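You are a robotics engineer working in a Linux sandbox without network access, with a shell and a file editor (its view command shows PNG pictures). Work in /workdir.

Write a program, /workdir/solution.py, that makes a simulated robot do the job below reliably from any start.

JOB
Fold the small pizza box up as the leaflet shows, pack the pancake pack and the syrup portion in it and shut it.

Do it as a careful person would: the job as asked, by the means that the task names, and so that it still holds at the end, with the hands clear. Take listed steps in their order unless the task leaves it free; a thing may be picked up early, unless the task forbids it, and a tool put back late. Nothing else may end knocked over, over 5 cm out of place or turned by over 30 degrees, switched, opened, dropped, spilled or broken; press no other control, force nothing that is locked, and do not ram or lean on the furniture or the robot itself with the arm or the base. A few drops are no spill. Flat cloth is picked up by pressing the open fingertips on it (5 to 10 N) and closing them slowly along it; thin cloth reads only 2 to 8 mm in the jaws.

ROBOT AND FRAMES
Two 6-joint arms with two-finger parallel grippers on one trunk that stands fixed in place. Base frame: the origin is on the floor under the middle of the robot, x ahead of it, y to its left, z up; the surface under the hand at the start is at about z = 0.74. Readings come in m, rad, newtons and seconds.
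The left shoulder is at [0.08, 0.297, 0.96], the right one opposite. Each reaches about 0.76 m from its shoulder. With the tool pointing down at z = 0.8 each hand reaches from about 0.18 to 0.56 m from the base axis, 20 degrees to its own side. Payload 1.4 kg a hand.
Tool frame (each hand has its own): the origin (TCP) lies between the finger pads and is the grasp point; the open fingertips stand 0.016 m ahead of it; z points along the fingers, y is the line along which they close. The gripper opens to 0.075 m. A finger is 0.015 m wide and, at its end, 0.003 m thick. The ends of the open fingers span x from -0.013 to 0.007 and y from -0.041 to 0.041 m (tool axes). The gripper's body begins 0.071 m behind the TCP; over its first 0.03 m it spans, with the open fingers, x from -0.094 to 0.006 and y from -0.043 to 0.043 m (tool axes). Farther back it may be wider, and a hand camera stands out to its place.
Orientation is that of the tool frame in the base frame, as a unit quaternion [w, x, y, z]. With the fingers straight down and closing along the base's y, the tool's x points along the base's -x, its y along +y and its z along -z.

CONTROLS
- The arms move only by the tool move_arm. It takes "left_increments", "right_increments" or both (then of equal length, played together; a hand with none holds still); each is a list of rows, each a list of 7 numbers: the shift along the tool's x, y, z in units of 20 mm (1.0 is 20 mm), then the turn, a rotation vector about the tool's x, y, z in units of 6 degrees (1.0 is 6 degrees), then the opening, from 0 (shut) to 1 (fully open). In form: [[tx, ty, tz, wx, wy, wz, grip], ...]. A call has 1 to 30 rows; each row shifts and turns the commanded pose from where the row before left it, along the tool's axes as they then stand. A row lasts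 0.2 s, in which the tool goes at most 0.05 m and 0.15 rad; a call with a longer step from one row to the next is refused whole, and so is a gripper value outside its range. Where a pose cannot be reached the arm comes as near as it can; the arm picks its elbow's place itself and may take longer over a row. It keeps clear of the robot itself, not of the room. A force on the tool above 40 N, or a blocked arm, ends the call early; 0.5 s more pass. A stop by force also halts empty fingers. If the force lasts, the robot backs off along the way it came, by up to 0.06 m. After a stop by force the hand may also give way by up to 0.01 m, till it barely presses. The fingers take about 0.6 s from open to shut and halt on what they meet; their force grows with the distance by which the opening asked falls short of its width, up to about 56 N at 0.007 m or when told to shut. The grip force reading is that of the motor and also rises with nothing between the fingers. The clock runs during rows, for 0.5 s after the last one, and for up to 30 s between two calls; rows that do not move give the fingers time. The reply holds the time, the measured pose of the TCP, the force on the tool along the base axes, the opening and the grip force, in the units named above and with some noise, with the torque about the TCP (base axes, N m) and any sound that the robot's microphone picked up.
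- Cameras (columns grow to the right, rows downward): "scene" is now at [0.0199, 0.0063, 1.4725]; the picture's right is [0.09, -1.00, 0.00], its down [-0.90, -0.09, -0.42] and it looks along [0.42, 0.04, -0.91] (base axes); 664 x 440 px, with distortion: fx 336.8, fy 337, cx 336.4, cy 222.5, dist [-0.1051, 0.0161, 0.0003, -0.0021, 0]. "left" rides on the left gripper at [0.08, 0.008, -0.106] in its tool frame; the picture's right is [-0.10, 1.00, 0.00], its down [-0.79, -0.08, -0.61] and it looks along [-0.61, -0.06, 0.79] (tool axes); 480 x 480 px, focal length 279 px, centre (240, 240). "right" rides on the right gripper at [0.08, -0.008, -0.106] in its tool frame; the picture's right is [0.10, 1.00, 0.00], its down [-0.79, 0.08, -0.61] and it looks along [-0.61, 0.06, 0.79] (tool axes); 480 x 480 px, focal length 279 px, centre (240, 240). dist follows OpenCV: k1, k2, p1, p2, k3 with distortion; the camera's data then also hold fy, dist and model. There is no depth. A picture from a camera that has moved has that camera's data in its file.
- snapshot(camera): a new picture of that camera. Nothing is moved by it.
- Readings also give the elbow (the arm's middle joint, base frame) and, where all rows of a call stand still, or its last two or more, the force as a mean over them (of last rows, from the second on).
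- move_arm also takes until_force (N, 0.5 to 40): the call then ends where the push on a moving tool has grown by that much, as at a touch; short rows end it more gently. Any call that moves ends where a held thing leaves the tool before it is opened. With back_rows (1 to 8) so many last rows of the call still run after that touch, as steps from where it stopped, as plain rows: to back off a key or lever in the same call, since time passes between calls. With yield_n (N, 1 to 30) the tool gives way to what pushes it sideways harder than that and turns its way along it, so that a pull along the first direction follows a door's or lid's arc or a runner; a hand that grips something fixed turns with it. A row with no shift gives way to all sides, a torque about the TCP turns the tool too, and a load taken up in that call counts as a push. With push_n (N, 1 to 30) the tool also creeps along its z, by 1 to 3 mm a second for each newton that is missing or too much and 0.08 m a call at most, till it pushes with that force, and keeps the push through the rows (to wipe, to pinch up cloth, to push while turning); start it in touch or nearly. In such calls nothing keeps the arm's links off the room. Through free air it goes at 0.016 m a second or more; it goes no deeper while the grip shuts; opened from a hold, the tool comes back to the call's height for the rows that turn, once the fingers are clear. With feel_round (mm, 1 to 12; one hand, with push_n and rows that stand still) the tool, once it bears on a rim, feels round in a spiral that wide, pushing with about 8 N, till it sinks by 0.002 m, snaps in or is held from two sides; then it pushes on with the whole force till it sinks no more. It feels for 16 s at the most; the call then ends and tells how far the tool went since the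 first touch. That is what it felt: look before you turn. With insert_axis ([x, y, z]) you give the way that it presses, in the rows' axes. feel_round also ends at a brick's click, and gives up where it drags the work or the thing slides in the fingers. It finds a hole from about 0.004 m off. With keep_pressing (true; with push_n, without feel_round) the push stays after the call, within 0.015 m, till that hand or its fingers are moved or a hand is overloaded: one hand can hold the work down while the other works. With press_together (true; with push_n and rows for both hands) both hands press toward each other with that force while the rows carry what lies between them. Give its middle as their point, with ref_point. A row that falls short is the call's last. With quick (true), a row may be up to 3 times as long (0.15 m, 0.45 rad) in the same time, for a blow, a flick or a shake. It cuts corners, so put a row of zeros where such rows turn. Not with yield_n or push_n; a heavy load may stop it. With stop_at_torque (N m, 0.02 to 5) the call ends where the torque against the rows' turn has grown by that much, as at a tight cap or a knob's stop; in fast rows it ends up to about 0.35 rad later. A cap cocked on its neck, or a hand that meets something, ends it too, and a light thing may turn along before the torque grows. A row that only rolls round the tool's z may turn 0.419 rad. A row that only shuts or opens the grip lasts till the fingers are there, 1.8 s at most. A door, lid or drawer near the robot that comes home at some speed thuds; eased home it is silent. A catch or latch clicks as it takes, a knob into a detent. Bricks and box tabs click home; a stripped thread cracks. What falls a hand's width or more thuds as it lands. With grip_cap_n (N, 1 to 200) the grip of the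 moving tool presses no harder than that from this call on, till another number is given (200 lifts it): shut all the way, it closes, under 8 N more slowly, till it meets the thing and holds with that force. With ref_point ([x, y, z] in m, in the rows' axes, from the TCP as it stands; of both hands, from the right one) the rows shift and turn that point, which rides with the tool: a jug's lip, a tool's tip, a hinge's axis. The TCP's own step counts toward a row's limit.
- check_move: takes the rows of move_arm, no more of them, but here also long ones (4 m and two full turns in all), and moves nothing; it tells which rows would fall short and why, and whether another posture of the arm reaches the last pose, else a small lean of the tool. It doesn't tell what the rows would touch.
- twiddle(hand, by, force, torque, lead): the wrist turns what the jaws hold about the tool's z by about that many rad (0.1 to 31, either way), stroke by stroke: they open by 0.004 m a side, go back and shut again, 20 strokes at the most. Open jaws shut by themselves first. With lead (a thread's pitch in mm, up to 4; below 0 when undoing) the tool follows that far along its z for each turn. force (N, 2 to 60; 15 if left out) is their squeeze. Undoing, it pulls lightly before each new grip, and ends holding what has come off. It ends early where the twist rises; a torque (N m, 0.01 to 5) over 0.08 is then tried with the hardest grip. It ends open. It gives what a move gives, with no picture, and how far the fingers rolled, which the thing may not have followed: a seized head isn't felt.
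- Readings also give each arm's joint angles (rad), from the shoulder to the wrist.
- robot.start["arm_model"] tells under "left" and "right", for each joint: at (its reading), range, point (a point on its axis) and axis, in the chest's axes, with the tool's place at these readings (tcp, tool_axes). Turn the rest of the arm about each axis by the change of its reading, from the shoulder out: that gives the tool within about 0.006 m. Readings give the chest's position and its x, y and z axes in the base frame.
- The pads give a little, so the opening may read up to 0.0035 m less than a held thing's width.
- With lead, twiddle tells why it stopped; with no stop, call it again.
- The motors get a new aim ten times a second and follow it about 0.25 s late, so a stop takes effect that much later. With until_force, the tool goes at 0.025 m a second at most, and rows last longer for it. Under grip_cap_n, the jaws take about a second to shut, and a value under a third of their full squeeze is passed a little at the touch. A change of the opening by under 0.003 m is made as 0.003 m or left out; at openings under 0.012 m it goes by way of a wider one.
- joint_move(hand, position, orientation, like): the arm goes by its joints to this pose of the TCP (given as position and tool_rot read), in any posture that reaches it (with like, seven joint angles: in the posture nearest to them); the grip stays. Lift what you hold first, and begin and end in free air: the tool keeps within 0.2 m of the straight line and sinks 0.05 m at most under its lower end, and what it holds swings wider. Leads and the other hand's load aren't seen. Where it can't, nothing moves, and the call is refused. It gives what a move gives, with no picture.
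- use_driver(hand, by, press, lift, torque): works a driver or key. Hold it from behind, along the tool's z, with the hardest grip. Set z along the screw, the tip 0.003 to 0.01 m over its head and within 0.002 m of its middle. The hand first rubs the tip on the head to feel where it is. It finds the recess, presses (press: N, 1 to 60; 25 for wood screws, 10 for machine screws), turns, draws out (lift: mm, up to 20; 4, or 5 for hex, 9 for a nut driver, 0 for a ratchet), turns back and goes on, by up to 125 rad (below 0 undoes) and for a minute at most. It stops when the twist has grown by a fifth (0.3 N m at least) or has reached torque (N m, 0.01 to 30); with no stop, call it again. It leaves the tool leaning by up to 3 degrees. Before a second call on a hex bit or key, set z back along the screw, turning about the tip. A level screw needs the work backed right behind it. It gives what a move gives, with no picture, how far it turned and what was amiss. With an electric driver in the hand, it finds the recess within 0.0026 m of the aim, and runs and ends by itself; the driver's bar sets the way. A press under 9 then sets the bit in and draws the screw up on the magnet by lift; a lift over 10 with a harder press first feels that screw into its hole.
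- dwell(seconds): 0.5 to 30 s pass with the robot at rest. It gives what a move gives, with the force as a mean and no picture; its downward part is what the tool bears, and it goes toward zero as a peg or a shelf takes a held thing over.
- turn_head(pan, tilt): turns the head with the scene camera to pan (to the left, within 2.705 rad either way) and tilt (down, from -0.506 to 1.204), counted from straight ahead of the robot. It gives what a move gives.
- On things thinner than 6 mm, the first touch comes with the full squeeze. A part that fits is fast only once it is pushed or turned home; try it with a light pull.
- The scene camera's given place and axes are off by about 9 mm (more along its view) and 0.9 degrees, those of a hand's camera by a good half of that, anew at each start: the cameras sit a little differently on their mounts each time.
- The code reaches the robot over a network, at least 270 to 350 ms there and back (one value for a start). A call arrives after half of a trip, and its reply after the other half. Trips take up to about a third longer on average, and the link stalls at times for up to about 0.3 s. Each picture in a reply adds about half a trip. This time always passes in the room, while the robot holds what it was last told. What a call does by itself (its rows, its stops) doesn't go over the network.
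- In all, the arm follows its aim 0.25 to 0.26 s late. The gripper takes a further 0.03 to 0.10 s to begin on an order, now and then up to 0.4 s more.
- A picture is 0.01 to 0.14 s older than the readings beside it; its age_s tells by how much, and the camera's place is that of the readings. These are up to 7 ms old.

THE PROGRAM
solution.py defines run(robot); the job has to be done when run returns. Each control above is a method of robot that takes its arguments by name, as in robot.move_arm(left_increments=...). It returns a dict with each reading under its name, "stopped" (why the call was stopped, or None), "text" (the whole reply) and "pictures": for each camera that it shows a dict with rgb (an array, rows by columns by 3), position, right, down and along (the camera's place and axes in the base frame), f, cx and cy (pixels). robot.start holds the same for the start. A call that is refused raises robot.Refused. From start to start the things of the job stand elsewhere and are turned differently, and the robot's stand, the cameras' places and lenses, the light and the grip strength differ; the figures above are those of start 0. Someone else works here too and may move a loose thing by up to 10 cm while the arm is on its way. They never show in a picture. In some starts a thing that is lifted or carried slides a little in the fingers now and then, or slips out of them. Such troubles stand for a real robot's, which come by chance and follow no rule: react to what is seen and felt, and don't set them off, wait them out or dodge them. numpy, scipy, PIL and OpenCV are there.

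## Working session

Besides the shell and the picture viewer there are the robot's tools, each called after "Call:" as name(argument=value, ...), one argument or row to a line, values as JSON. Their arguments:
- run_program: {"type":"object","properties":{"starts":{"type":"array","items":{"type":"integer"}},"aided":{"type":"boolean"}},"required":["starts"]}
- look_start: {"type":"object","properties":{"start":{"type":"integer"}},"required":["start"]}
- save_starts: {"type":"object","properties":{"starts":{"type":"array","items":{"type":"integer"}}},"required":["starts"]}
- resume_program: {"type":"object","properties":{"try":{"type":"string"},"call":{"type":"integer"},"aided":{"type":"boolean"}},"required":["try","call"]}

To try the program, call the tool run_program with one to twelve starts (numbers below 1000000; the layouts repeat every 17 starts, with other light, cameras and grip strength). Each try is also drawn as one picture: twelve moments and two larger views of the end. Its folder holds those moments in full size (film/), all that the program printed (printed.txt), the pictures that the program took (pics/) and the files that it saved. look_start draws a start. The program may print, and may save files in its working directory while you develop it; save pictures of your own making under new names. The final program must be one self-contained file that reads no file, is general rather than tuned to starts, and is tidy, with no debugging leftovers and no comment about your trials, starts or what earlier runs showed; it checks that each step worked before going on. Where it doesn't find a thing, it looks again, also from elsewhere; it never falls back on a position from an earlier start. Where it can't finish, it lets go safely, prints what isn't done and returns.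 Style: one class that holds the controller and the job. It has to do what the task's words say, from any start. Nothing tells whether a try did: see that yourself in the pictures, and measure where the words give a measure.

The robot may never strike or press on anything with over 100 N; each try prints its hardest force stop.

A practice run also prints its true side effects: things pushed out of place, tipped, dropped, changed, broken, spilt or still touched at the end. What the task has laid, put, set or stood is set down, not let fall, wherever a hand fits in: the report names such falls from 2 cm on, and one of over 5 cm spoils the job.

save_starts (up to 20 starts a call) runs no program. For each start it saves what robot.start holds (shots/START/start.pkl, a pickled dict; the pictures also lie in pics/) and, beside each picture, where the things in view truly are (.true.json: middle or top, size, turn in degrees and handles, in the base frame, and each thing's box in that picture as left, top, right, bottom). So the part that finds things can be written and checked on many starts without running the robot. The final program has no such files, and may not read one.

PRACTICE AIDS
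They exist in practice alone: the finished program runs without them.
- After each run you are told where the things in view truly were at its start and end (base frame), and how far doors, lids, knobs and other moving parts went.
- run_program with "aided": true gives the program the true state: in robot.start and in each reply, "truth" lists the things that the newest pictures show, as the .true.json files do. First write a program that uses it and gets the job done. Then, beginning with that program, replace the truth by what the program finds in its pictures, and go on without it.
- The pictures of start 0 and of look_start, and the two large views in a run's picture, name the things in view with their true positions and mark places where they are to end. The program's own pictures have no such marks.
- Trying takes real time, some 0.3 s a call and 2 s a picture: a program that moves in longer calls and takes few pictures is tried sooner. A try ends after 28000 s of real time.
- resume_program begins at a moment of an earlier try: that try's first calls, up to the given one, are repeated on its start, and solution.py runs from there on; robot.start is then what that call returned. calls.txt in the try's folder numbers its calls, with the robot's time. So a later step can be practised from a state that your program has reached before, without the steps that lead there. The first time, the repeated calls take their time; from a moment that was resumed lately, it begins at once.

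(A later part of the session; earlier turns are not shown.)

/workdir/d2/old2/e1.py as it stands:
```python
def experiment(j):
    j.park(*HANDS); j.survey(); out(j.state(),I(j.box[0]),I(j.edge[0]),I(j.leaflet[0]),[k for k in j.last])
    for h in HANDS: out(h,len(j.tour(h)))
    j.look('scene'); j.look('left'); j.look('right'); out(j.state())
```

```bash
cd /workdir/d2; cat d_ctl.py e_see.py f_plan.py
```

```text
class PizzaBoxJob:
    def __init__(self, robot):
        self.robot, self.reply = robot, robot.start
        self.flaws = dict(USUAL_FLAWS)
        self.skew = {name: np.zeros(6) for name in ("scene", *HANDS)}  # true less given pose of each camera
        self.front, self.back = HANDS  # the hands at the front wall's end and at the lid's
        self.leaflet = self.edge = None
        self.tray = None  # the option with which the front hand holds the tray, while it does
        self.box, self.angle, self.things = ROOM, dict.fromkeys(CREASES, 0.0), {}
        self.command, self.aim, self.mount, self.unsure = {}, {}, {}, set()
        for hand in HANDS:
            self.adopt(hand)
            (p, R), (c, C) = self.read(hand), given_pose(robot.start["pictures"][hand])
            self.mount[hand] = (c - p) @ R, R.T @ C

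    # ---- Moving the arms

    def read(self, hand):
        w, *xyz = self.reply[hand + "_tool_rot"]
        R = Rotation.from_quat([*xyz, w]).as_matrix()
        return 1000 * vec(*self.reply[hand + "_position"]) + R @ TIP, R

    def width(self, hand):
        return 1000 * self.reply[hand + "_grip_width"]

    def pose(self, hand):
        return true_pose(hand, self.flaws[hand], *self.read(hand))

    def adopt(self, hand):
        width = self.aim[hand][3] if hand in self.aim else min(OPEN, self.width(hand))
        self.command[hand] = self.read(hand)
        self.aim[hand] = (*self.pose(hand), np.zeros(6), width)

    def room(self, poses):
        """How many mm the arms keep from their limits, each other and what stands around, along the poses' last axis."""
        room, balls, n = {}, [], len(HULL)
        off_plate = lambda b: (np.hypot(np.maximum(b[..., 0] - 152, 0), np.maximum(b[..., 2] - 848, 0)) - RADII)[..., 3:].min(-1)
        for hand, (p, R, wrench, width) in poses.items():
            q, spare = motor_angles(hand, self.flaws[hand], p, R)
            b = hull(hand, p, R, width)
            balls.append(b[..., :n, :])
            room[hand, "reach"] = 3 * spare
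            room[hand, "joints"] = 150 * np.minimum(q - LIMITS[0], LIMITS[1] - q).min(-1)
            room[hand, "table"] = (b[..., 2] - TABLE - RADII)[..., :n - 1].min(-1)
            room[hand, "plate"] = off_plate(b) - 14
            if np.abs(wrench[..., :3]).max() > 5:
                q = wound_up(hand, q, wrench)
                room[hand, "force"] = np.minimum(off_plate(hull(hand, *forward(hand, q)[0][3], width)) - 4,
                                                 8 + 150 * np.minimum(q - LIMITS[0], LIMITS[1] - q).min(-1))
            if self.leaflet:
                room[hand, "leaflet"] = (self.off_leaflet(b) - RADII).min(-1)
            for name in self.things:
                room[hand, name] = (self.off_thing(name, b) - RADII).min(-1)
        if len(balls) > 1:
            gaps = np.linalg.norm(balls[0][..., None, :] - balls[1][..., None, :, :], axis=-1)
            room["arms"] = (gaps - RADII[:n] - RADII[:n, None]).min((-1, -2)) - 5
        return {key: value.min(-1) for key, value in room.items()}

    def off_leaflet(self, points):
        origin, axes, size = self.leaflet
        return np.linalg.norm(np.maximum(np.abs((points - origin) @ axes) - size, 0), axis=-1)

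    def off_thing(self, name, points):
        (origin, axes), half = self.things[name], SIZES[name] / 2
        return np.linalg.norm(np.maximum(np.abs((points - origin) @ axes - half * Z) - half, 0), axis=-1)

    def margins(self, rows):
        """The room along rows for one or both hands, the other hand staying where it is."""
        n = max(map(len, rows.values()))
        room = self.room({hand: columns(rows.get(hand, [self.aim[hand]]), n) for hand in HANDS})
        return {key: value for key, value in room.items() if key == "arms" or key[0] in rows}

    def margin(self, rows):
        return min(self.margins(rows).values())

    def rows(self, hand, path, frame=None):
        """The rows of a path from its own first waypoint on."""
        return sample(self.aim[hand], [dict(path[0], rows=1)] + path[1:], frame or self.box)

    def move(self, hand, path, cap=200, tag="", **other):
        """Follows waypoints in the box's frame, the other hand keeping step with its own."""
        if not self.play({h: sample(self.aim[h], mine, self.box) for h, mine in {hand: path, **other}.items()}, cap, tag):
            raise Mishap("a hand was stopped")

    def play(self, rows, cap=200, tag=""):
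        """The soft joints are wound up beyond each pose by as much as gives the forces asked for."""
        self.audit(rows)
        n, goals = max(map(len, rows.values())), {}
        for hand, mine in rows.items():
            p, R, wrench, width = columns(mine, n)
            q = wound_up(hand, motor_angles(hand, self.flaws[hand], p, R)[0], wrench)
            goals[hand] = list(zip(*forward(hand, np.clip(q, *LIMITS))[0][3], np.minimum(width, OPEN)))
            self.aim[hand] = mine[-1]
        table = {hand: [] for hand in rows}
        for i in range(n):
            legs = {}
            for hand in rows:
                (p0, R0), (p1, R1, _) = self.command[hand], goals[hand][i]
                legs[hand] = p1 - R1 @ TIP - p0 + R0 @ TIP, logm(R0.T @ R1)
            k = 1 + int(max(max(np.linalg.norm(d) / 48, np.linalg.norm(w) / 0.145) for d, w in legs.values()))
            for hand, (d, w) in legs.items():
                for j in range(k):
                    shift = (self.command[hand][1] @ expm(w * j / k)).T @ d / k
                    table[hand].append([*map(float, np.r_[shift / 20, np.degrees(w) / k / 6, goals[hand][i][2] / OPEN])])
                self.command[hand] = goals[hand][i][:2]
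        for i in range(0, len(table[hand]), 30):
            self.reply = self.robot.move_arm(grip_cap_n=cap, **{h + "_increments": t[i:i + 30] for h, t in table.items()})
            halted = self.reply["stopped"] or any("out of reach" in key for key in self.reply)
            if halted:
                break
        self.show(rows, tag, halted)
        if halted:
            for hand in rows:
                self.adopt(hand)
                self.unsure.add(hand)
        return not halted

    def reseat(self, hand):
        """After a stop the command's whereabouts are lost; a move by the joints in free air sets it anew."""
        p, R = self.read(hand)
        p = p + 10 * Z
        *xyz, w = Rotation.from_matrix(R).as_quat()
        self.reply = self.robot.joint_move(hand=hand, position=((p - R @ TIP) / 1000).tolist(), orientation=[w, *xyz],
                                           like=self.reply[hand + "_joint angles"])
        self.adopt(hand)
        self.command[hand] = p, R
        self.unsure.discard(hand)

    def clearance(self, hand, rows):
        """For each row, how far the hand and the forearm stay from the card and the table."""
        card = np.concatenate([t + CARD[name] @ Q.T for name, (t, Q) in placements(self.angle, self.box).items()])
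        balls = hull(hand, *columns(rows, len(rows), (0, 1, 3)))[:, 4:]
        return (np.minimum(cKDTree(card).query(balls)[0], balls[..., 2] - TABLE) - RADII[4:]).min(1)

    def route(self, hand, start, end):
        """Rows through free air: away from the start, across by the joints, and in to the end."""
        rest = (*forward(hand, np.radians([0, 10, -10, 65, 0, 0]))[0][3], np.zeros(6), end[3])

        def across(a, b):
            q0, q1 = inverse(hand, *a[:2])[0], inverse(hand, *b[:2])[0]
            n = 2 + int(max(np.abs(q1 - q0).max() / 0.11, np.linalg.norm(b[0] - a[0]) / 38))
            return [(p, R, np.zeros(6), end[3]) for p, R in zip(*forward(hand, np.linspace(q0, q1, n)[1:])[0][3])]

        def exits(row):
            ways = [sample(row, [step(by=up * Z - back * row[1][:, 2], speed=25)], ROOM)
                    for up, back in ((0, 0), (30, 0), (0, 40), (70, 0), (40, 50), (120, 0), (0, 100), (80, 80), (180, 0))]
            floor, room = min(self.clearance(hand, [row])[0], 25) - 6, min(self.margin({hand: [row]}), 10) - 6
            return [way for way in ways if self.clearance(hand, way).min() >= floor and self.margin({hand: way}) >= room] or ways[:1]

        options = [(leave, via, enter) for leave in exits(start) for enter in exits(end) for via in ([], [rest])]
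        best = None
        for leave, via, enter in sorted(options, key=lambda o: len(o[0]) + 14 * len(o[1]) + len(o[2])):
            stops = [leave[-1], *via, enter[-1]]
            middle = sum((across(a, b) for a, b in zip(stops, stops[1:])), [])
            room = min(self.clearance(hand, middle).min() - 15, self.margin({hand: middle}))
            if best is None or room > best[0]:
                best = room, leave + middle + enter[-2::-1] + [end]
            if room >= 8:
                break
        self.note("route", round(best[0]), len(best[1])) if best[0] < 8 else 0
        return best[1]

    def travel(self, hand, goal, frame=None, cap=200):
        for _ in range(3):
            if hand in self.unsure:
                self.play({hand: sample(self.aim[hand], [step(by=Z * max(10, TABLE + 80 - self.aim[hand][0][2]))], ROOM)}, cap)
                self.reseat(hand)
            if self.play({hand: self.route(hand, self.aim[hand], self.rows(hand, [goal], frame)[0])}, cap, "travel"):
                return
        raise Unfinished("the way is blocked")

    def park(self, *hands):
        for hand in hands:
            side = np.sign(FOOT[hand][1])
            goal = step(vec(270, 420 * side, 960), down(30 * side, 5), width=OPEN)
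            if np.linalg.norm(self.aim[hand][0] - goal["p"]) > 25:
                self.travel(hand, goal, ROOM)

    # ---- Seeing

    def camera(self, name, given, flaws, skew):
        """The true pose of a camera from the given one."""
        p, R = given
        if name in HANDS:
            c, C = self.mount[name]
            p, R = true_pose(name, flaws[name], p - R @ C.T @ c, R @ C.T)
            p, R = p + R @ c, R @ C
        return p + R @ skew[name][:3], R @ expm(skew[name][3:])

    def look(self, name):
        picture = self.robot.snapshot(camera=name)["pictures"][name]
        view = dict(picture, name=name, given=given_pose(picture))
        view["p"], view["R"] = self.camera(name, view["given"], self.flaws, self.skew)
        solids = []
        for hand in HANDS:
            (p, R), width = self.pose(hand), self.width(hand)
            solids += [p + (FINGER + width / 2 * Y) * (1, side, 1) @ R.T for side in (1, -1)] + [p + PALM @ R.T]
            if hand != name:
                solids += [c + (r + 3) * BALL for c, r in zip(hull(hand, p, R, width), HULL[:, 4])]
        return develop(view, paint(view, solids))

    def survey(self):
        """Finds the flat blank with the arms out of the way. If its lid lies to the left, the job is done in mirror image."""
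        flat, middle = slabs(ROOM, self.angle), (vec(420, 0, TABLE), np.eye(3))
        for pan, tilt in ((0.05, 1.12), (0.05, 0.95), (0.4, 1.1), (-0.3, 1.1)):
            self.reply = self.robot.turn_head(pan=pan, tilt=tilt)
            view = self.look("scene")
            pose = match(view, view["brown"], flat, middle, 600, np.arange(0, 360, 4))[1]
            (origin, axes), _, share, _ = align([dict(view)], pose, self.angle, dict(box=(30, 8), scene=(7, 0.7)), (6, 4, 3, 2, 2))
            if share > 0.6:
                mirrored = axes[0, 0] > 0
                self.box = origin, axes * vec(-1 if mirrored else 1, 1, 1)
                self.front, self.back = HANDS[::-1] if mirrored else HANDS
                self.edge, self.leaflet = find_edge(view), find_leaflet(view)
                return view
        raise Unfinished("the blank is not to be seen")

    def vantage(self, hand, target, swing, pitch, roll, distance):
        """The waypoint in the room from which a hand's camera has the target above its fingers."""
        ray = target - FOOT[hand]
        R = down(np.degrees(np.arctan2(ray[1], ray[0])) + swing, pitch, roll)
        return step(target - R @ (self.mount[hand][0] + distance * unit(vec(-0.35, 0, 1))), R, width=OPEN)

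    def visit(self, hand, targets, way):
        """Brings a hand's camera to one of the targets from a given side, if there is room for that."""
        for distance, target in itertools.product((230, 280, 330), targets):
            goal = self.vantage(hand, target, *way, distance)
            rows = self.rows(hand, [goal], ROOM)
            if self.margin({hand: rows}) > 25 and self.clearance(hand, rows)[0] > 50:
                self.travel(hand, goal, ROOM)
                return True
        return False

    def tour(self, hand):
        """Pictures of the blank from many sides."""
        targets = sorted((self.box[0] + self.box[1] @ vec(x, y, 0) for x in (0, 60, -60) for y in (-70, 20, 110, 200)),
                         key=lambda p: np.linalg.norm(p - FOOT[hand] * (0, 0.5, 1) - 400 * X))
        ways = ((0, 10, 0), (60, 10, 0), (35, 28, -25), (0, 10, -35), (-60, 10, 0), (-35, 28, 25), (0, 10, 35), (0, -15, 0), (0, 35, 0))
        views = [self.look(hand) for way in ways if self.visit(hand, targets, way)]
        self.park(hand)
        return views

    def calibrate(self, views):
        """Finds the arms' flaws and the cameras' skew that explain where the views show the blank and the fingertips."""
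        doubt = np.r_[6, 6, 9, [0.011] * 3, [3.3, 3.3, 6, 0.006, 0.006, 0.005] * 2,
                      np.tile(np.r_[8, 3, 1.3, np.radians([0.5, 0.15, 0.3, 1.9, 1.7, 2.8]), 1, 1.1, 1.1], 2), 30, 30, 0.1]
        tips = {hand: (FINGERTIP + self.width(hand) / 2 * Y) * np.array([(1, 1, 1), (1, -1, 1)]) for hand in HANDS}
        mine = {name: [view for view in views if view["name"] == name] for name in ("scene", *HANDS)}

        def unpack(x):
            x = x * doubt
            flaws = {hand: USUAL_FLAWS[hand] + d for hand, d in zip(HANDS, x[18:42].reshape(2, 12))}
            return flaws, dict(zip(mine, x[:18].reshape(3, 6))), vec(*x[42:44], 0), expm(x[44] * Z)

        def predicted(name, given, flaws, skew, shift, spin):
            p, R = self.camera(name, given, flaws, skew)
            return self.box[0] + (p - self.box[0] - shift) @ spin, spin.T @ R

        def tip_pixels(hand, skew):
            c, C = self.mount[hand]
            return project(dict(mine[hand][0], p=c + C @ skew[:3], R=C @ expm(skew[3:])), tips[hand])

        def sighted(view, first):
            if first and view["name"] in HANDS:
                swivel(view, self.box)
                align([view], self.box, self.angle, {view["name"]: (25, 8)}, (20, 14, 10))
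            *_, share, information = align([view], self.box, self.angle, {view["name"]: (25, 8)}, (7, 5, 3, 2, 2))
            spread = np.linalg.inv(information[-7:, -7:] + np.diag(vec(*[100] * 3, 1, 1, 1, 0.4) ** -2))[:6, :6] / 3
            weight = np.linalg.cholesky(np.linalg.inv(spread + np.diag(vec(*[0.4] * 3, *[0.0012] * 3) ** 2))).T
            return *view["given"], view["p"], view["R"], weight * (share > 0.6)

        def misfits(x):
            model = unpack(x)
            errors = [(tip_pixels(hand, model[1][hand]) - seen[hand]).ravel() / 0.5 for hand in HANDS]
            for name, (c, C, p, R, weight) in sightings.items():
                c, C = predicted(name, (c, C), *model)
                error = apply(weight, np.c_[c - p, logm(C @ R.swapaxes(1, 2))])
                errors.append((error / (1 + (error ** 2).sum(1, keepdims=True) / 25) ** 0.25).ravel())
            return np.concatenate(errors + [x])

        x = np.zeros(len(doubt))
        light = {hand: np.percentile([view["light"] for view in mine[hand]], 80, axis=0) for hand in HANDS}
        seen = {hand: [fingertip(light[hand], guess) for guess in tip_pixels(hand, np.zeros(6))] for hand in HANDS}
        for first in (True, False):
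            for view in views:
                view["p"], view["R"] = predicted(view["name"], view["given"], *unpack(x))
            sightings = {name: columns([sighted(view, first) for view in mine[name]], 0, range(5)) for name in mine}
            fit = least_squares(misfits, x, max_nfev=12)
            x = fit.x
        self.debug = fit.fun
        self.flaws, self.skew, shift, spin = unpack(x)
        self.box = self.box[0] + shift, spin @ self.box[1]
        for hand in HANDS:
            self.aim[hand] = (*true_pose(hand, self.flaws[hand], *self.command[hand]), *self.aim[hand][2:])

    def spot(self, name, view, reach):
        """The score and the pose of a thing to pack in a view, beside the box and the leaflet."""
        origin, axes, size = self.leaflet
        others = [origin + CUBE * (size + 8) @ axes.T] + slabs(self.box, self.angle)
        others += [p + SKINS[other] @ R.T for other, (p, R) in self.things.items() if other != name]
        warm = np.where(cv2.dilate(paint(view, others), np.ones((5, 5))), 0, np.nan_to_num(np.clip((view["tint"] - 0.05) / 0.025, -1, 1)))
        pose = self.things.get(name, (vec(420, 0, TABLE), np.eye(3)))
        oblong = SIZES[name][0] > SIZES[name][1]
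        for reach, turns in ((reach, np.arange(0, 180, 9)), (25, np.arange(-12, 13, 3))):
            score, pose = match(view, np.float32(warm), [SKINS[name]], pose, reach, turns if oblong else [0])
        return score, pose

    # ---- Choosing how to do a thing, and where on the table

    def choose(self, way, busy=None, enough=20):
        """The first option that leaves enough room, else the one that leaves most. `busy` holds rows to come for the other hand."""
        best = -np.inf, None
        for option in way.options:
            rows = self.rows(way.hand, sum(way.make(*option), []))
            room = self.margin({way.hand: rows})
            if busy:
                room = min(room, self.margins({way.hand: rows[-1:], **busy})["arms"])
            if room > best[0]:
                best = room, option
            if room >= enough:
                break
        self.note("choose", round(best[0])) if best[0] < 10 else 0
        return best[1]

    def approach(self, way, busy=None, cap=200):
        """Brings the hand to the start of a manoeuvre and gives its parts, made from a fresh look at things."""
        for _ in range(4):
            option, before = self.choose(way, busy), self.aim[way.hand][0]
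            self.travel(way.hand, way.make(*option)[0][0], cap=cap)
            if np.linalg.norm(self.aim[way.hand][0] - before) > 30:
                self.see()
            parts = way.make(*option)
            if np.linalg.norm(self.rows(way.hand, parts[0][:1])[0][0] - self.aim[way.hand][0]) < 12:
                if self.margin({way.hand: self.rows(way.hand, sum(parts, []))}) < -12:
                    raise Mishap("there is no room")
                return parts
        raise Mishap("things keep moving")

    def room_at(self, way, origins, axes, enough=30):
        """The room for a manoeuvre with the box at each of many places."""
        best, mirror = np.full(len(origins), -99.0), mirroring(self.box[1])
        for option in way.options:
            rows, left = self.rows(way.hand, sum(way.make(*option), []), ROOM), best < enough
            if left.any():
                p, R, wrench, width = (part[np.int32(np.linspace(0, len(rows) - 1, min(12, len(rows))))] for part in columns(rows, 0))
                turned = lambda v: v @ axes[left].swapaxes(1, 2)
                p, wrench = origins[left, None] + turned(p), np.concatenate([turned(wrench[:, :3]), mirror[1] * turned(wrench[:, 3:])], -1)
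                room = self.room({way.hand: (p, axes[left, None] @ R * mirror, wrench, np.broadcast_to(width, p.shape[:-1]))})
                on_table = np.where(p[..., 2] < TABLE + 8, (p - self.edge[0]) @ self.edge[1] - 20, 99).min(1)
                best[left] = np.maximum(best[left], np.min([on_table, *room.values()], 0))
        return best

    def card_room(self, origins, axes):
        """How far the card keeps from the leaflet, the things and the robot, and its floor from the table's edge."""
        card = np.concatenate([t + CARD[name] @ Q.T for name, (t, Q) in placements(self.angle, ROOM).items()])
        card = origins[:, None] + card @ axes.swapaxes(1, 2)
        room = [self.off_leaflet(card), card[..., 0] - 160, (card[:, :len(CARD["floor"])] - self.edge[0]) @ self.edge[1] + 10]
        return np.min([part.min(1) for part in room + [self.off_thing(name, card) for name in self.things]], 0)

    def room_here(self, *ways):
        return min(self.room_at(way, self.box[0][None], self.box[1][None])[0] for way in ways)

    def drags(self):
        """The grips with which the box can be slid."""
        if self.tray is not None:
            return [Way(self.front, lambda pitch: [tray_grip(pitch)], [self.tray])]
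        names = [name for name in ("RS", "LS") if self.angle[name] > 55] or [name for name in ("RS", "LS") if self.angle[name] > 15]
        drags = [Way(hand, lambda name, *how: [side_grip(name, self.angle[name], *how)], [(name, y * end, lean * end)])
                 for name in names for hand, end in ((self.back, 1), (self.front, -1)) for y, lean in ((10, 15), (40, 28))]
        return [drag for drag in drags if self.room_here(drag) > 0]

    def better_place(self, ways):
        """A drag, and the places and turns through which it takes the box to more room for these manoeuvres; None if there is none."""
        (origin, axes), here = self.box, self.room_here(*ways)
        drags = here < 14 and self.drags()
        if not drags:
            return None
        grid = np.array(product(range(-13, 14), range(-12, 13), range(-10, 11)))
        origins, frames = origin + grid * (20, 25, 0), turn(Z, 8 * grid[:, 2]) @ axes
        near = (np.abs(origins * mirroring(axes) - (410, 70, TABLE)) < (135, 160, 1)).all(1) & (frames[:, 0, 0] < -0.68) | (np.abs(grid) < 2).all(1)
        grid, origins, frames = grid[near], origins[near], frames[near]
        card, start = self.card_room(origins, frames), np.abs(grid).sum(1).argmin()
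        a, b = cKDTree(grid).query_pairs(1.8, output_type="ndarray").T
        costs, before = [], []
        for drag in drags:
            p, R, _, width = self.rows(drag.hand, drag.make(*drag.options[0])[0], ROOM)[-1]
            reach = self.room_at(Way(drag.hand, lambda: [[step(p, R, width=width)]], [()]), origins, frames)
            toll = 0.45 + np.maximum(12 - card, 0) / 3 + np.maximum(12 - reach, 0) / 3
            graph = coo_matrix((np.linalg.norm(grid[a] - grid[b], axis=1) * (toll[a] + toll[b]) / 2, (a, b)), (len(grid),) * 2)
            for found, part in zip((costs, before), dijkstra(graph, False, start, True)):
                found.append(part)
        room, cost = np.minimum(card + 5, 30), np.min(costs, 0)
        for way in ways:
            left = room - cost > max(here, -40)
            room[~left] = -np.inf
            room[left] = np.minimum(room[left], self.room_at(way, origins[left], frames[left]))
        route = [(room - cost).argmax()]
        self.note("place", round(here), "->", room[route[0]].round(), "cost", cost[route[0]].round(), grid[route[0]])
        if room[route[0]] - cost[route[0]] < here + 2:
            return None
        best = np.argmin(costs, 0)[route[0]]
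        while route[-1] != start:
            route.append(before[best][route[-1]])
        return drags[best], origins[route[::-1]], 8 * grid[route[::-1], 2]

    def place(self, *ways):
        """Slides the box over the table till there is room for these manoeuvres."""
        for _ in range(3):
            found = self.better_place(ways)
            if not found:
                return
            drag, origins, spins = found
            hand = drag.hand
            self.park(self.front if hand == self.back else self.back)
            if self.tray is None:
                self.take(hand, self.approach(drag)[0])
            (origin, axes), (p, R, _, width) = self.box, self.aim[hand]
            if np.linalg.norm(origin - origins[0]) < 15:
                stops = np.c_[origins, spins]
                stops = np.concatenate([np.linspace(a, b, 4)[1:] for a, b in zip(stops, stops[1:])] + [stops[-1:]] * 2)
                rows = [(goal + Q @ (p - origin), Q @ R, np.r_[-3 * Z, 0 * Z], width) for goal, Q in zip(stops[:, :3], turn(Z, stops[:, 3]))]
                self.box = origins[-1], turn(Z, spins[-1]) @ axes
                if not self.play({hand: rows}, 200 if self.tray is None else TRAY_GRIP, "slide"):
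                    raise Mishap("the box is stuck")
            if self.tray is None:
                name = drag.options[0][0]
                self.move(hand, [step(rows=2), step(width=36 if self.angle[name] > 55 else 60, rows=3), step(by=60 * Z)])
                self.see(**{name: max(35, self.angle[name])})
            else:
                self.see()
```

```bash
cd /workdir/d2; cat g_job.py y_dev.py e1.py zoff.py
```

```text
    # ---- The steps of the leaflet

    def holding(self, hand, y, press, away=15):
        """A hold on the card's middle line, the hand leaning toward its own end of the box."""
        lean, headings = (away, (160, 190, 130)) if hand == self.front else (-away, (215, 190, 240))
        return Way(hand, lambda *R: [pin(vec(0, y, 3), turn(X, lean) @ down(*R), press)], [(h, p) for p in (18, 8, 26) for h in headings])

    def hold(self, way, *work):
        """Sets a hold that leaves the other hand room for its work."""
        busy = {other.hand: sum((self.rows(w.hand, sum(w.make(*self.choose(w)), [])) for w in work), []) for other in work}
        self.move(way.hand, self.approach(way, busy)[0], tag="hold")

    def take(self, hand, path, cap=200):
        """Ends a path with card between the jaws."""
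        self.move(hand, path, cap, "take")
        if self.width(hand) < 0.8:
            raise Mishap("the card is not in the jaws")

    def slope(self, names):
        return max(0, sum(self.angle[name] for name in names))

    def prising(self, hand, names, out, length, spots):
        return Way(hand, lambda crease, R0: prise(crease, out, length, R0, min(20, self.slope(names))), spots)

    def prise_up(self, way, names, enough):
        """Bends a panel that lies flat till it stays high enough for a finger to get under its edge."""
        for _ in range(6):
            if self.slope(names) > enough:
                return
            plant, shut, roll, leave = self.approach(way)
            self.move(way.hand, plant)
            for _ in range(3):
                self.move(way.hand, shut, 13)
                if self.reply[way.hand + "_finger_force"] > 6:
                    break
            self.move(way.hand, roll, PR["cap"], "roll")
            self.move(way.hand, leave)
            self.see(**{names[0]: self.angle[names[0]] + 12})
        raise Mishap("an edge won't rise")

    def side_ways(self, name, hand, top=138):
        out = X if name == "RS" else -X

        def fold(crease, R0):
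            take, radius = clamp(crease, out, 51, R0, np.clip(self.angle[name], 19, 66), 20)
            there, back = swing(crease, out, radius, R0, 70, top, 150), swing(crease, out, radius, R0, top, min(top, 100), 0)
            return take, there + back, [step(width=50, rows=3), step(by=60 * Z)]

        spots = [(81.5 * out + y * Y, down(-90 if hand == self.back else 90, lean)) for y in (0, 35, -35, 62, -62) for lean in (20, 28, 12)]
        return Way(hand, fold, spots), self.prising(hand, [name], out, 51, spots)

    def lift_edge(self):
        """The flat blank cannot be slid, so the side that is easiest to reach gives the first hold."""
        name, hand = max(product(("RS", "LS"), (self.back, self.front)), key=lambda job: self.room_here(*self.side_ways(*job, 70)))
        self.park(self.front if hand == self.back else self.back)
        self.prise_up(self.side_ways(name, hand)[1], [name], 19)

    def fold_side(self, name):
        way, lift = self.side_ways(name, self.back)
        self.place(way, *[lift][:self.angle[name] <= 19])
        self.park(self.front)
        self.prise_up(lift, [name], 19)
        take, fold, leave = self.approach(way)
        self.take(way.hand, take)
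        self.move(way.hand, fold + leave, tag="fold")
        self.see(**{name: 76})

    def ear(self, name, tops=(135, 125, 105, 85), start=None):
        side, end = 1 if name[0] == "R" else -1, 1 if name[1] == "B" else -1

        def make(top, lean, flip):
            up, inward = hinge(side * X, min(84, self.angle[name[0] + "S"] + 3))
            foot = vec(81.5 * side, 83.2 * end, 1.5) + 24 * up
            return twist(foot, up, end * Y, inward, 38, 25, flip, lean, self.angle[name] if start is None else start, top, 60)

        return Way(self.back if end > 0 else self.front, make, product(tops, (0, 15, -15), (1, -1)))

    def ear_ways(self, names):
        hold = self.holding(self.front, -170, 12) if names[0][1] == "B" else self.holding(self.back, 170, 12)
        return hold, *[self.ear(name, *more) for name in names for more in (([85], 0), ([130], 42))]

    def fold_ears(self, names):
        hold, *twists = self.ear_ways(names)
        self.place(*twists, hold)
        self.park(twists[0].hand)
        self.hold(hold, *twists)
        for name in names + names:
            if self.angle[name] < 64:
                way = self.ear(name) if self.angle[name] < 30 else self.ear(name, (135, 125))
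                take, fold, leave = self.approach(way)
                self.take(way.hand, take)
                self.move(way.hand, fold, tag="twist")
                self.move(way.hand, leave)
                self.see(**{name: 60})
        self.move(hold.hand, UNPIN)

    def front_ways(self):
        def make(crease, R0):
            take, reach = clamp(crease, -Y, 52, R0, np.clip(self.slope(("IW", "WT")), 17, 55), 30)
            rise = [step(on_front(wall, bend, reach - 3.4), turn(-X, wall + bend - 90) @ R0, M=-100 * X, F=hinge(-Y, wall)[1], rows=1)
                    for wall, bend in between((0, 60), (92, 25))] + [step(M=-100 * X, F=2 * Y, rows=3)]
            return take, rise, [step(on_front(60, 30, reach - 3.4), R0, rows=6), step(width=50, rows=3), step(by=45 * Z)]

        spots = [(vec(0, -141, 0), down(180, pitch)) for pitch in (15, 22, 8)]
        return Way(self.front, make, spots), self.prising(self.front, ("IW", "WT"), -Y, 52, spots), self.holding(self.back, 72, 18, 25)

    def raise_front(self):
        way, lift, hold = self.front_ways()
        self.place(way, lift, hold)
        self.park(self.back)
        self.prise_up(lift, ("IW", "WT"), 17)
        self.hold(hold, way)
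        take, rise, leave = self.approach(way)
        self.take(way.hand, take)
        self.move(way.hand, rise, tag="rise")
        self.move(way.hand, leave)
        self.move(hold.hand, UNPIN)
        self.see(FW=44, IW=20)

    def roll_ways(self):
        def steady(lean):
            return side_grip("LS", self.angle["LS"], 50, lean), [on_side("LS", 90, 50, lean, F=-3 * Z, rows=3), step(F=-9 * Z, rows=2)]

        return (Way(self.front, lambda: roll_over(self.angle["FW"], self.slope(("IW", "WT"))), [()]),
                Way(self.back, steady, product((25, 18, 32))),
                Way(self.front, lambda pitch: [pin(vec(0, -81, 56), down(-90, pitch), 10)], product((0, -8, 8))))

    def lock_front(self):
        way, hold, press = self.roll_ways()
        self.place(way, hold, press)
        take, upright = self.approach(hold)
        self.take(hold.hand, take)
        self.move(hold.hand, upright)
        push, over, pinch = self.approach(way)
        self.move(way.hand, push, tag="push")
        self.move(way.hand, over, tag="over")
        self.move(way.hand, pinch, 25, "pinch")
        self.move(hold.hand, [step(rows=2), step(width=30, rows=3), step(by=60 * Z)])
        self.move(way.hand, [step(width=40, rows=4), step(by=70 * Z)])
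        self.park(hold.hand)
        self.see(RS=90, LS=90, RF=90, LF=90, FW=90, WT=88, IW=88)
        self.move(press.hand, self.approach(press)[0])
        for force in (16, 22, 28, 34):
            self.move(press.hand, [step(F=-force * Z, rows=3), step(F=-force * Z, rows=2)], tag="press")
        self.move(press.hand, UNPIN)
        self.see()

    def grip_tray(self, *ways):
        """The front hand holds the tray from now on."""
        if self.tray is None:
            way = Way(self.front, lambda pitch: [tray_grip(pitch)], product((15, 25, 5)))
            option = self.choose(way)
            self.take(self.front, self.approach(way._replace(options=[option]))[0], TRAY_GRIP)
            self.tray = option

    def free_tray(self):
        if self.tray is not None:
            self.tray = None
            self.move(self.front, [step(width=40, rows=3), step(by=60 * Z)])

    def back_ways(self):
        def make(crease, R0):
            take, reach = clamp(crease, Y, 42.3, R0, np.clip(self.angle["FL"], 19, 55), 32)
            return (take, lift_lid(R0, reach, (0, 0, 58), (30, 10, 15), (50, 10, -5), (62, 10, -10), (34, 4, 12)),
                    lift_lid(R0, reach, (34, 4, 12), (60, 10, -5), (92, 12, -12), (48, 5, 5)) + [step(width=40, rows=3), step(by=45 * hinge(Y, 60)[0])])

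        spots = [(vec(0, 300.7, 0), down(180, pitch)) for pitch in (20, 28, 12)]
        return (Way(self.back, make, spots), self.prising(self.back, ["FL"], Y, 42.3, spots), self.holding(self.back, 260, 15),
                Way(self.front, tuck, product((22, 15, 28))))

    def raise_back(self):
        self.free_tray()
        way, lift, hold, ears = self.back_ways()
        self.place(way, lift, hold, ears)
        self.park(self.front)
        self.prise_up(lift, ["FL"], 19)
        self.hold(hold, ears)
        push, withdraw = self.approach(ears)
        self.move(ears.hand, push, tag="tuck")
        self.move(hold.hand, UNPIN)
        take, first, second = self.approach(way)
        self.take(way.hand, take)
        self.move(way.hand, first, tag="first")
        self.angle.update(BW=34, LID=4, FL=12)
        self.move(ears.hand, withdraw)
        self.grip_tray()
        self.move(way.hand, second, tag="second")
        self.see(BW=36, LID=5, FL=10)

    def shoving(self):
        def make(pitch):
            first = shove(pitch, self.angle["BW"], self.angle["LID"], 145, 18)
            stops = (55, 14, 130, 30), (75, 18, 105, 42), (88, 24, 85, 50), (90, 32, 75, 55)
            return [[dict(first, p=first["p"] + vec(0, 30, -22)), dict(first, speed=10)] + [shove(pitch, *stop, 1.5, speed=15) for stop in stops],
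                    [shove(pitch, *stop, speed=20) for stop in (stops[1], (50, 14, 130, 30), (28, 8, 145, 18))] + [step(by=40 * Y)]]

        return Way(self.back, make, product((20, 28, 12)))

    def set_back(self):
        self.grip_tray()
        self.place(self.shoving())
        push, ease = self.approach(self.shoving())
        self.move(self.back, push, tag="shove")
        self.move(self.back, ease)
        self.see(BW=39, LID=11)

    def wing(self, name):
        def make(end, lean, flip):
            out, (p, up, inward) = X if name == "RW" else -X, on_lid(self.angle["BW"], self.angle["LID"], 118)
            return twist(p + 77.2 * out, up, out, inward, 26, 30, flip, lean, self.angle[name], end, 130)

        return Way(self.back, make, product((138, 128), (20, 10, 0), (1, -1)))

    def flap(self):
        return Way(self.back, lambda end, pitch: bend_flap(self.angle["BW"], self.angle["LID"], self.angle["FL"], pitch, end), product((115, 105), (35, 45, 25)))

    def fold_flap(self, name, way, rest):
        self.grip_tray()
        self.place(way)
        take, fold, leave = self.approach(way)
        self.take(way.hand, take)
        self.move(way.hand, fold, tag="fold")
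        self.move(way.hand, leave)
        self.see(**{name: rest})

    # ---- The whole job

    def let_go(self):
        self.tray = None
        for hand in HANDS:
            self.play({hand: sample(self.aim[hand], [step(rows=2), step(width=max(40, self.width(hand) + 8), rows=3), step(by=50 * Z, speed=15)], ROOM)})
        self.park(*HANDS)

    def attempt(self, what, done, act, *arguments):
        """Does a step till it is seen to be done."""
        self.note("==", what, self.ncall)
        for _ in range(4):
            if done():
                return
            try:
                act(*arguments)
            except Mishap as mishap:
                print(f"{what}: {mishap}")
                self.note("MISHAP", mishap)
                self.let_go()
                self.see()
        if not done():
            raise Unfinished(what)

    def prepare(self):
        self.park(*HANDS)
        views = [self.survey()]
        self.things = {name: self.spot(name, views[0], 700)[1] for name in SIZES}
        self.calibrate(views + self.tour("left") + self.tour("right"))
        self.see()

    def steps(self):
        past = lambda limit, *names: lambda: min(self.angle[name] for name in names) > limit
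        return [("lifting an edge of the blank", lambda: max(self.angle["RS"], self.angle["LS"]) > 19, self.lift_edge),
                ("folding the first side up", past(66, "RS"), self.fold_side, "RS"),
                ("folding the second side up", past(66, "LS"), self.fold_side, "LS"),
                ("folding the front ears in", past(62, "RF", "LF"), self.fold_ears, ["RF", "LF"]),
                ("folding the back ears in", past(62, "RB", "LB"), self.fold_ears, ["RB", "LB"]),
                ("raising the front wall", past(32, "FW"), self.raise_front),
                ("locking the front wall", past(80, "FW", "IW"), self.lock_front),
                ("raising the back wall", past(20, "BW"), self.raise_back),
                ("creasing the lid", past(8, "LID"), self.set_back),
                ("folding the first wing", past(64, "RW"), lambda: self.fold_flap("RW", self.wing("RW"), 72)),
                ("folding the second wing", past(64, "LW"), lambda: self.fold_flap("LW", self.wing("LW"), 72)),
                ("folding the flap", past(50, "FL"), lambda: self.fold_flap("FL", self.flap(), 60))]

import pickle,time
np.set_printoptions(precision=0,suppress=True,linewidth=200)
SHORT={'right side':'RS','left side':'LS','right front ear':'RF','left front ear':'LF','right back ear':'RB','left back ear':'LB','front wall':'FW','wall top':'WT','inner wall':'IW','back wall':'BW','lid':'LID','right lid wing':'RW','left lid wing':'LW','lid flap':'FL'}
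def out(*a): open('out.txt','a').write(' '.join(map(str,a)).replace('. ',' ').replace('.]',']').replace('np.float64','').replace('np.int64','')+'\n')
def I(v): return '['+' '.join(str(int(round(x))) for x in v)+']'
QUIET=True
CAMS=('scene','left','right')
class Dev(PizzaBoxJob):
    def __init__(s,robot):
        s.logs=[]; s.T={k:0 for k in SHORT.values()}; s.tr={}; s.ncall=0; s.fresh=set(); s.front,s.back=HANDS
        class Rb:
            start=robot.start if len(robot.start.get('pictures',()))==3 else pickle.load(open('/workdir/shots/15/start.pkl','rb')); Refused=robot.Refused
            def __getattr__(_,k):
                def f(**a):
                    r=getattr(robot,k)(**a); s.ncall+=1; s.absorb(r); s.last=r; return r
                return f
        s.absorb(robot.start)
        PizzaBoxJob.__init__(s,Rb())
    def absorb(s,r):
        s.fresh=set()
        for t in r.get('truth') or []:
            n=t['name'].replace('small pizza box ',''); s.tr[n]=t; s.fresh.add(SHORT.get(n,n))
            if n in SHORT: s.T[SHORT[n]]=t['now']
    def trueangles(s):
        sw={'RS':'LS','RF':'LF','RB':'LB','RW':'LW'}; sw.update({v:k for k,v in sw.items()})
        return dict(s.T) if s.front=='left' else {sw.get(k,k):v for k,v in s.T.items()}
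    def truebox(s):
        t=s.tr['small pizza box']; return vec(t['centre'][0]*1000,t['centre'][1]*1000,TABLE),turn(Z,t['yaw'])*(1 if s.front=='left' else vec(-1,1,1))
    def memo(s): return pickle.loads(pickle.dumps({k:v for k,v in vars(s).items() if k not in('robot','logs','reply','last')}))
    def look(s,name):
        v=PizzaBoxJob.look(s,name)
        s.logs.append(dict(cam=name,n=s.ncall,pic=s.last['pictures'][name],r={k:x for k,x in s.reply.items() if k not in('pictures','truth','arm_model','text')},memo=s.memo()))
        return v
    def calibrate(s,views):
        PizzaBoxJob.calibrate(s,views); c,C=s.truebox(); Q=s.box[1]@C.T; s.gauge=(s.box[0]-Q@c,Q); out('gauge',I(s.box[0]-c),'chi2 %.1f'%(s.debug**2).mean(),len(views))
    def mapped(s,p,R): return s.gauge[0]+s.gauge[1]@p,s.gauge[1]@R
    def truething(s,n): t=s.tr[n]; return s.mapped(vec(t['centre'][0]*1000,t['centre'][1]*1000,TABLE),turn(Z,t['yaw']))
    def see(s,**guess):
        s.angle.update(guess); s.guess=guess
        for c in CAMS: s.look(c)
        s.box=s.mapped(*s.truebox()); s.angle=s.trueangles()
        for n in s.things: s.things[n]=s.truething(n)
        if guess: out('   see[%d]'%s.ncall,s.state())
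    def state(s):
        t=s.tr.get('small pizza box')
        if not t: return ''
        return 'box%s y%.0f%s '%(I(s.truebox()[0][:2]),t['yaw'],' t%s z%s'%(t['tilt'],t['centre'][2]) if t['tilt'] else '')+' '.join('%s%.0f'%(k,v) for k,v in s.trueangles().items() if abs(v)>1.9)
    def note(s,*a): out('  #',*a)
    def audit(s,rows):
        m=s.margins(rows); bad={('%s %s'%(k[0][0],k[1]) if k!='arms' else k):int(v) for k,v in m.items() if v<5}
        if bad: out('  tight',bad)
    def show(s,rows,tag,halted):
        r=s.reply; s.logs.append(dict(tag=tag,n=s.ncall,memo=s.memo(),r={k:v for k,v in r.items() if k not in('pictures','truth','text')}))
        if tag in('','travel') and not halted and 'heard' not in r: return
        o='%s[%d]'%(tag,s.ncall); c,B=s.box
        for h in rows:
            p,R=s.pose(h); o+=' %s%s e%s F%s'%(h[0],I((p-c)@B),I((p-s.aim[h][0])@B),I(-vec(*r[h+'_ft_force'])@B))
            if s.width(h)>.5: o+=' w%.0f/%.0f'%(s.width(h),r[h+'_finger_force'])
            e=np.degrees(logm(R@s.aim[h][1].T))@B
            if abs(e).max()>2.5: o+=' r'+I(e)
        ex=[(k[:25],str(r[k])[:70]) for k in r if k not in s.robot.start and not any(w in k for w in('allow','mean','so far','truth','stopped'))]
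        out(o,'|',s.state(),ex or '',(r['stopped'] or '')[:70])
    def resume(s,run,n):
        import glob
        l=[l for l in pickle.load(open(glob.glob('/workdir/runs/%s*/log.pkl'%run)[0],'rb')) if l['n']<=n][-1]
        vars(s).update(l['memo']); s.ncall=n; s.reply=l['r']
    def save(s): pickle.dump(s.logs,open('log.pkl','wb'))
def run(robot):
    j=Dev(robot); t=time.time()
    try: experiment(j)
    except Unfinished as e: out('UNFINISHED',e)
    except Exception: import traceback; out(''.join(traceback.format_exc().splitlines(True)[-9:]))
    finally: out('END robot %.0f s, real %.0f s, cpu %.0f s, calls %d'%(j.reply['time_s'],time.time()-t,time.process_time(),j.ncall)); j.save()
    if QUIET:
        try: j.show=j.audit=j.note=lambda *a:0; j.let_go(); robot.turn_head(pan=2.5,tilt=-.4)
        except Exception: pass
def experiment(j):
    j.prepare()
    for s in j.steps(): j.attempt(*s)
# offline job object
import glob,pickle
src=''.join(open(f).read() for f in sorted(glob.glob('/workdir/d2/[a-y]_*.py')))
exec(compile(src,'src','exec'),globals())
def out(*a): pass
def offline(n=15):
    class Rb: start=pickle.load(open(f'/workdir/shots/{n}/start.pkl','rb')); Refused=Exception
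    j=Dev(Rb()); side={'left':1,'right':-1}
    for h in HANDS: j.aim[h]=(vec(270,420*side[h],960),down(30*side[h],5),np.zeros(6),75)
    return j
def replay(l,j=None):
    "the job as it stood at a logged look, and that view"
    keep=j is not None
    j=j or offline(15)
    if not keep: 
        m=pickle.loads(pickle.dumps(l['memo']))
        if 'tr' not in m: m['tr']=m.pop('things'); m['angle'].pop('floor')
        vars(j).update(m)
    j.reply=l['r']
    class Rb:
        def snapshot(_,camera): return dict(pictures={camera:l['pic']})
    j.robot=Rb(); return j,PizzaBoxJob.look(j,l['cam'])
```

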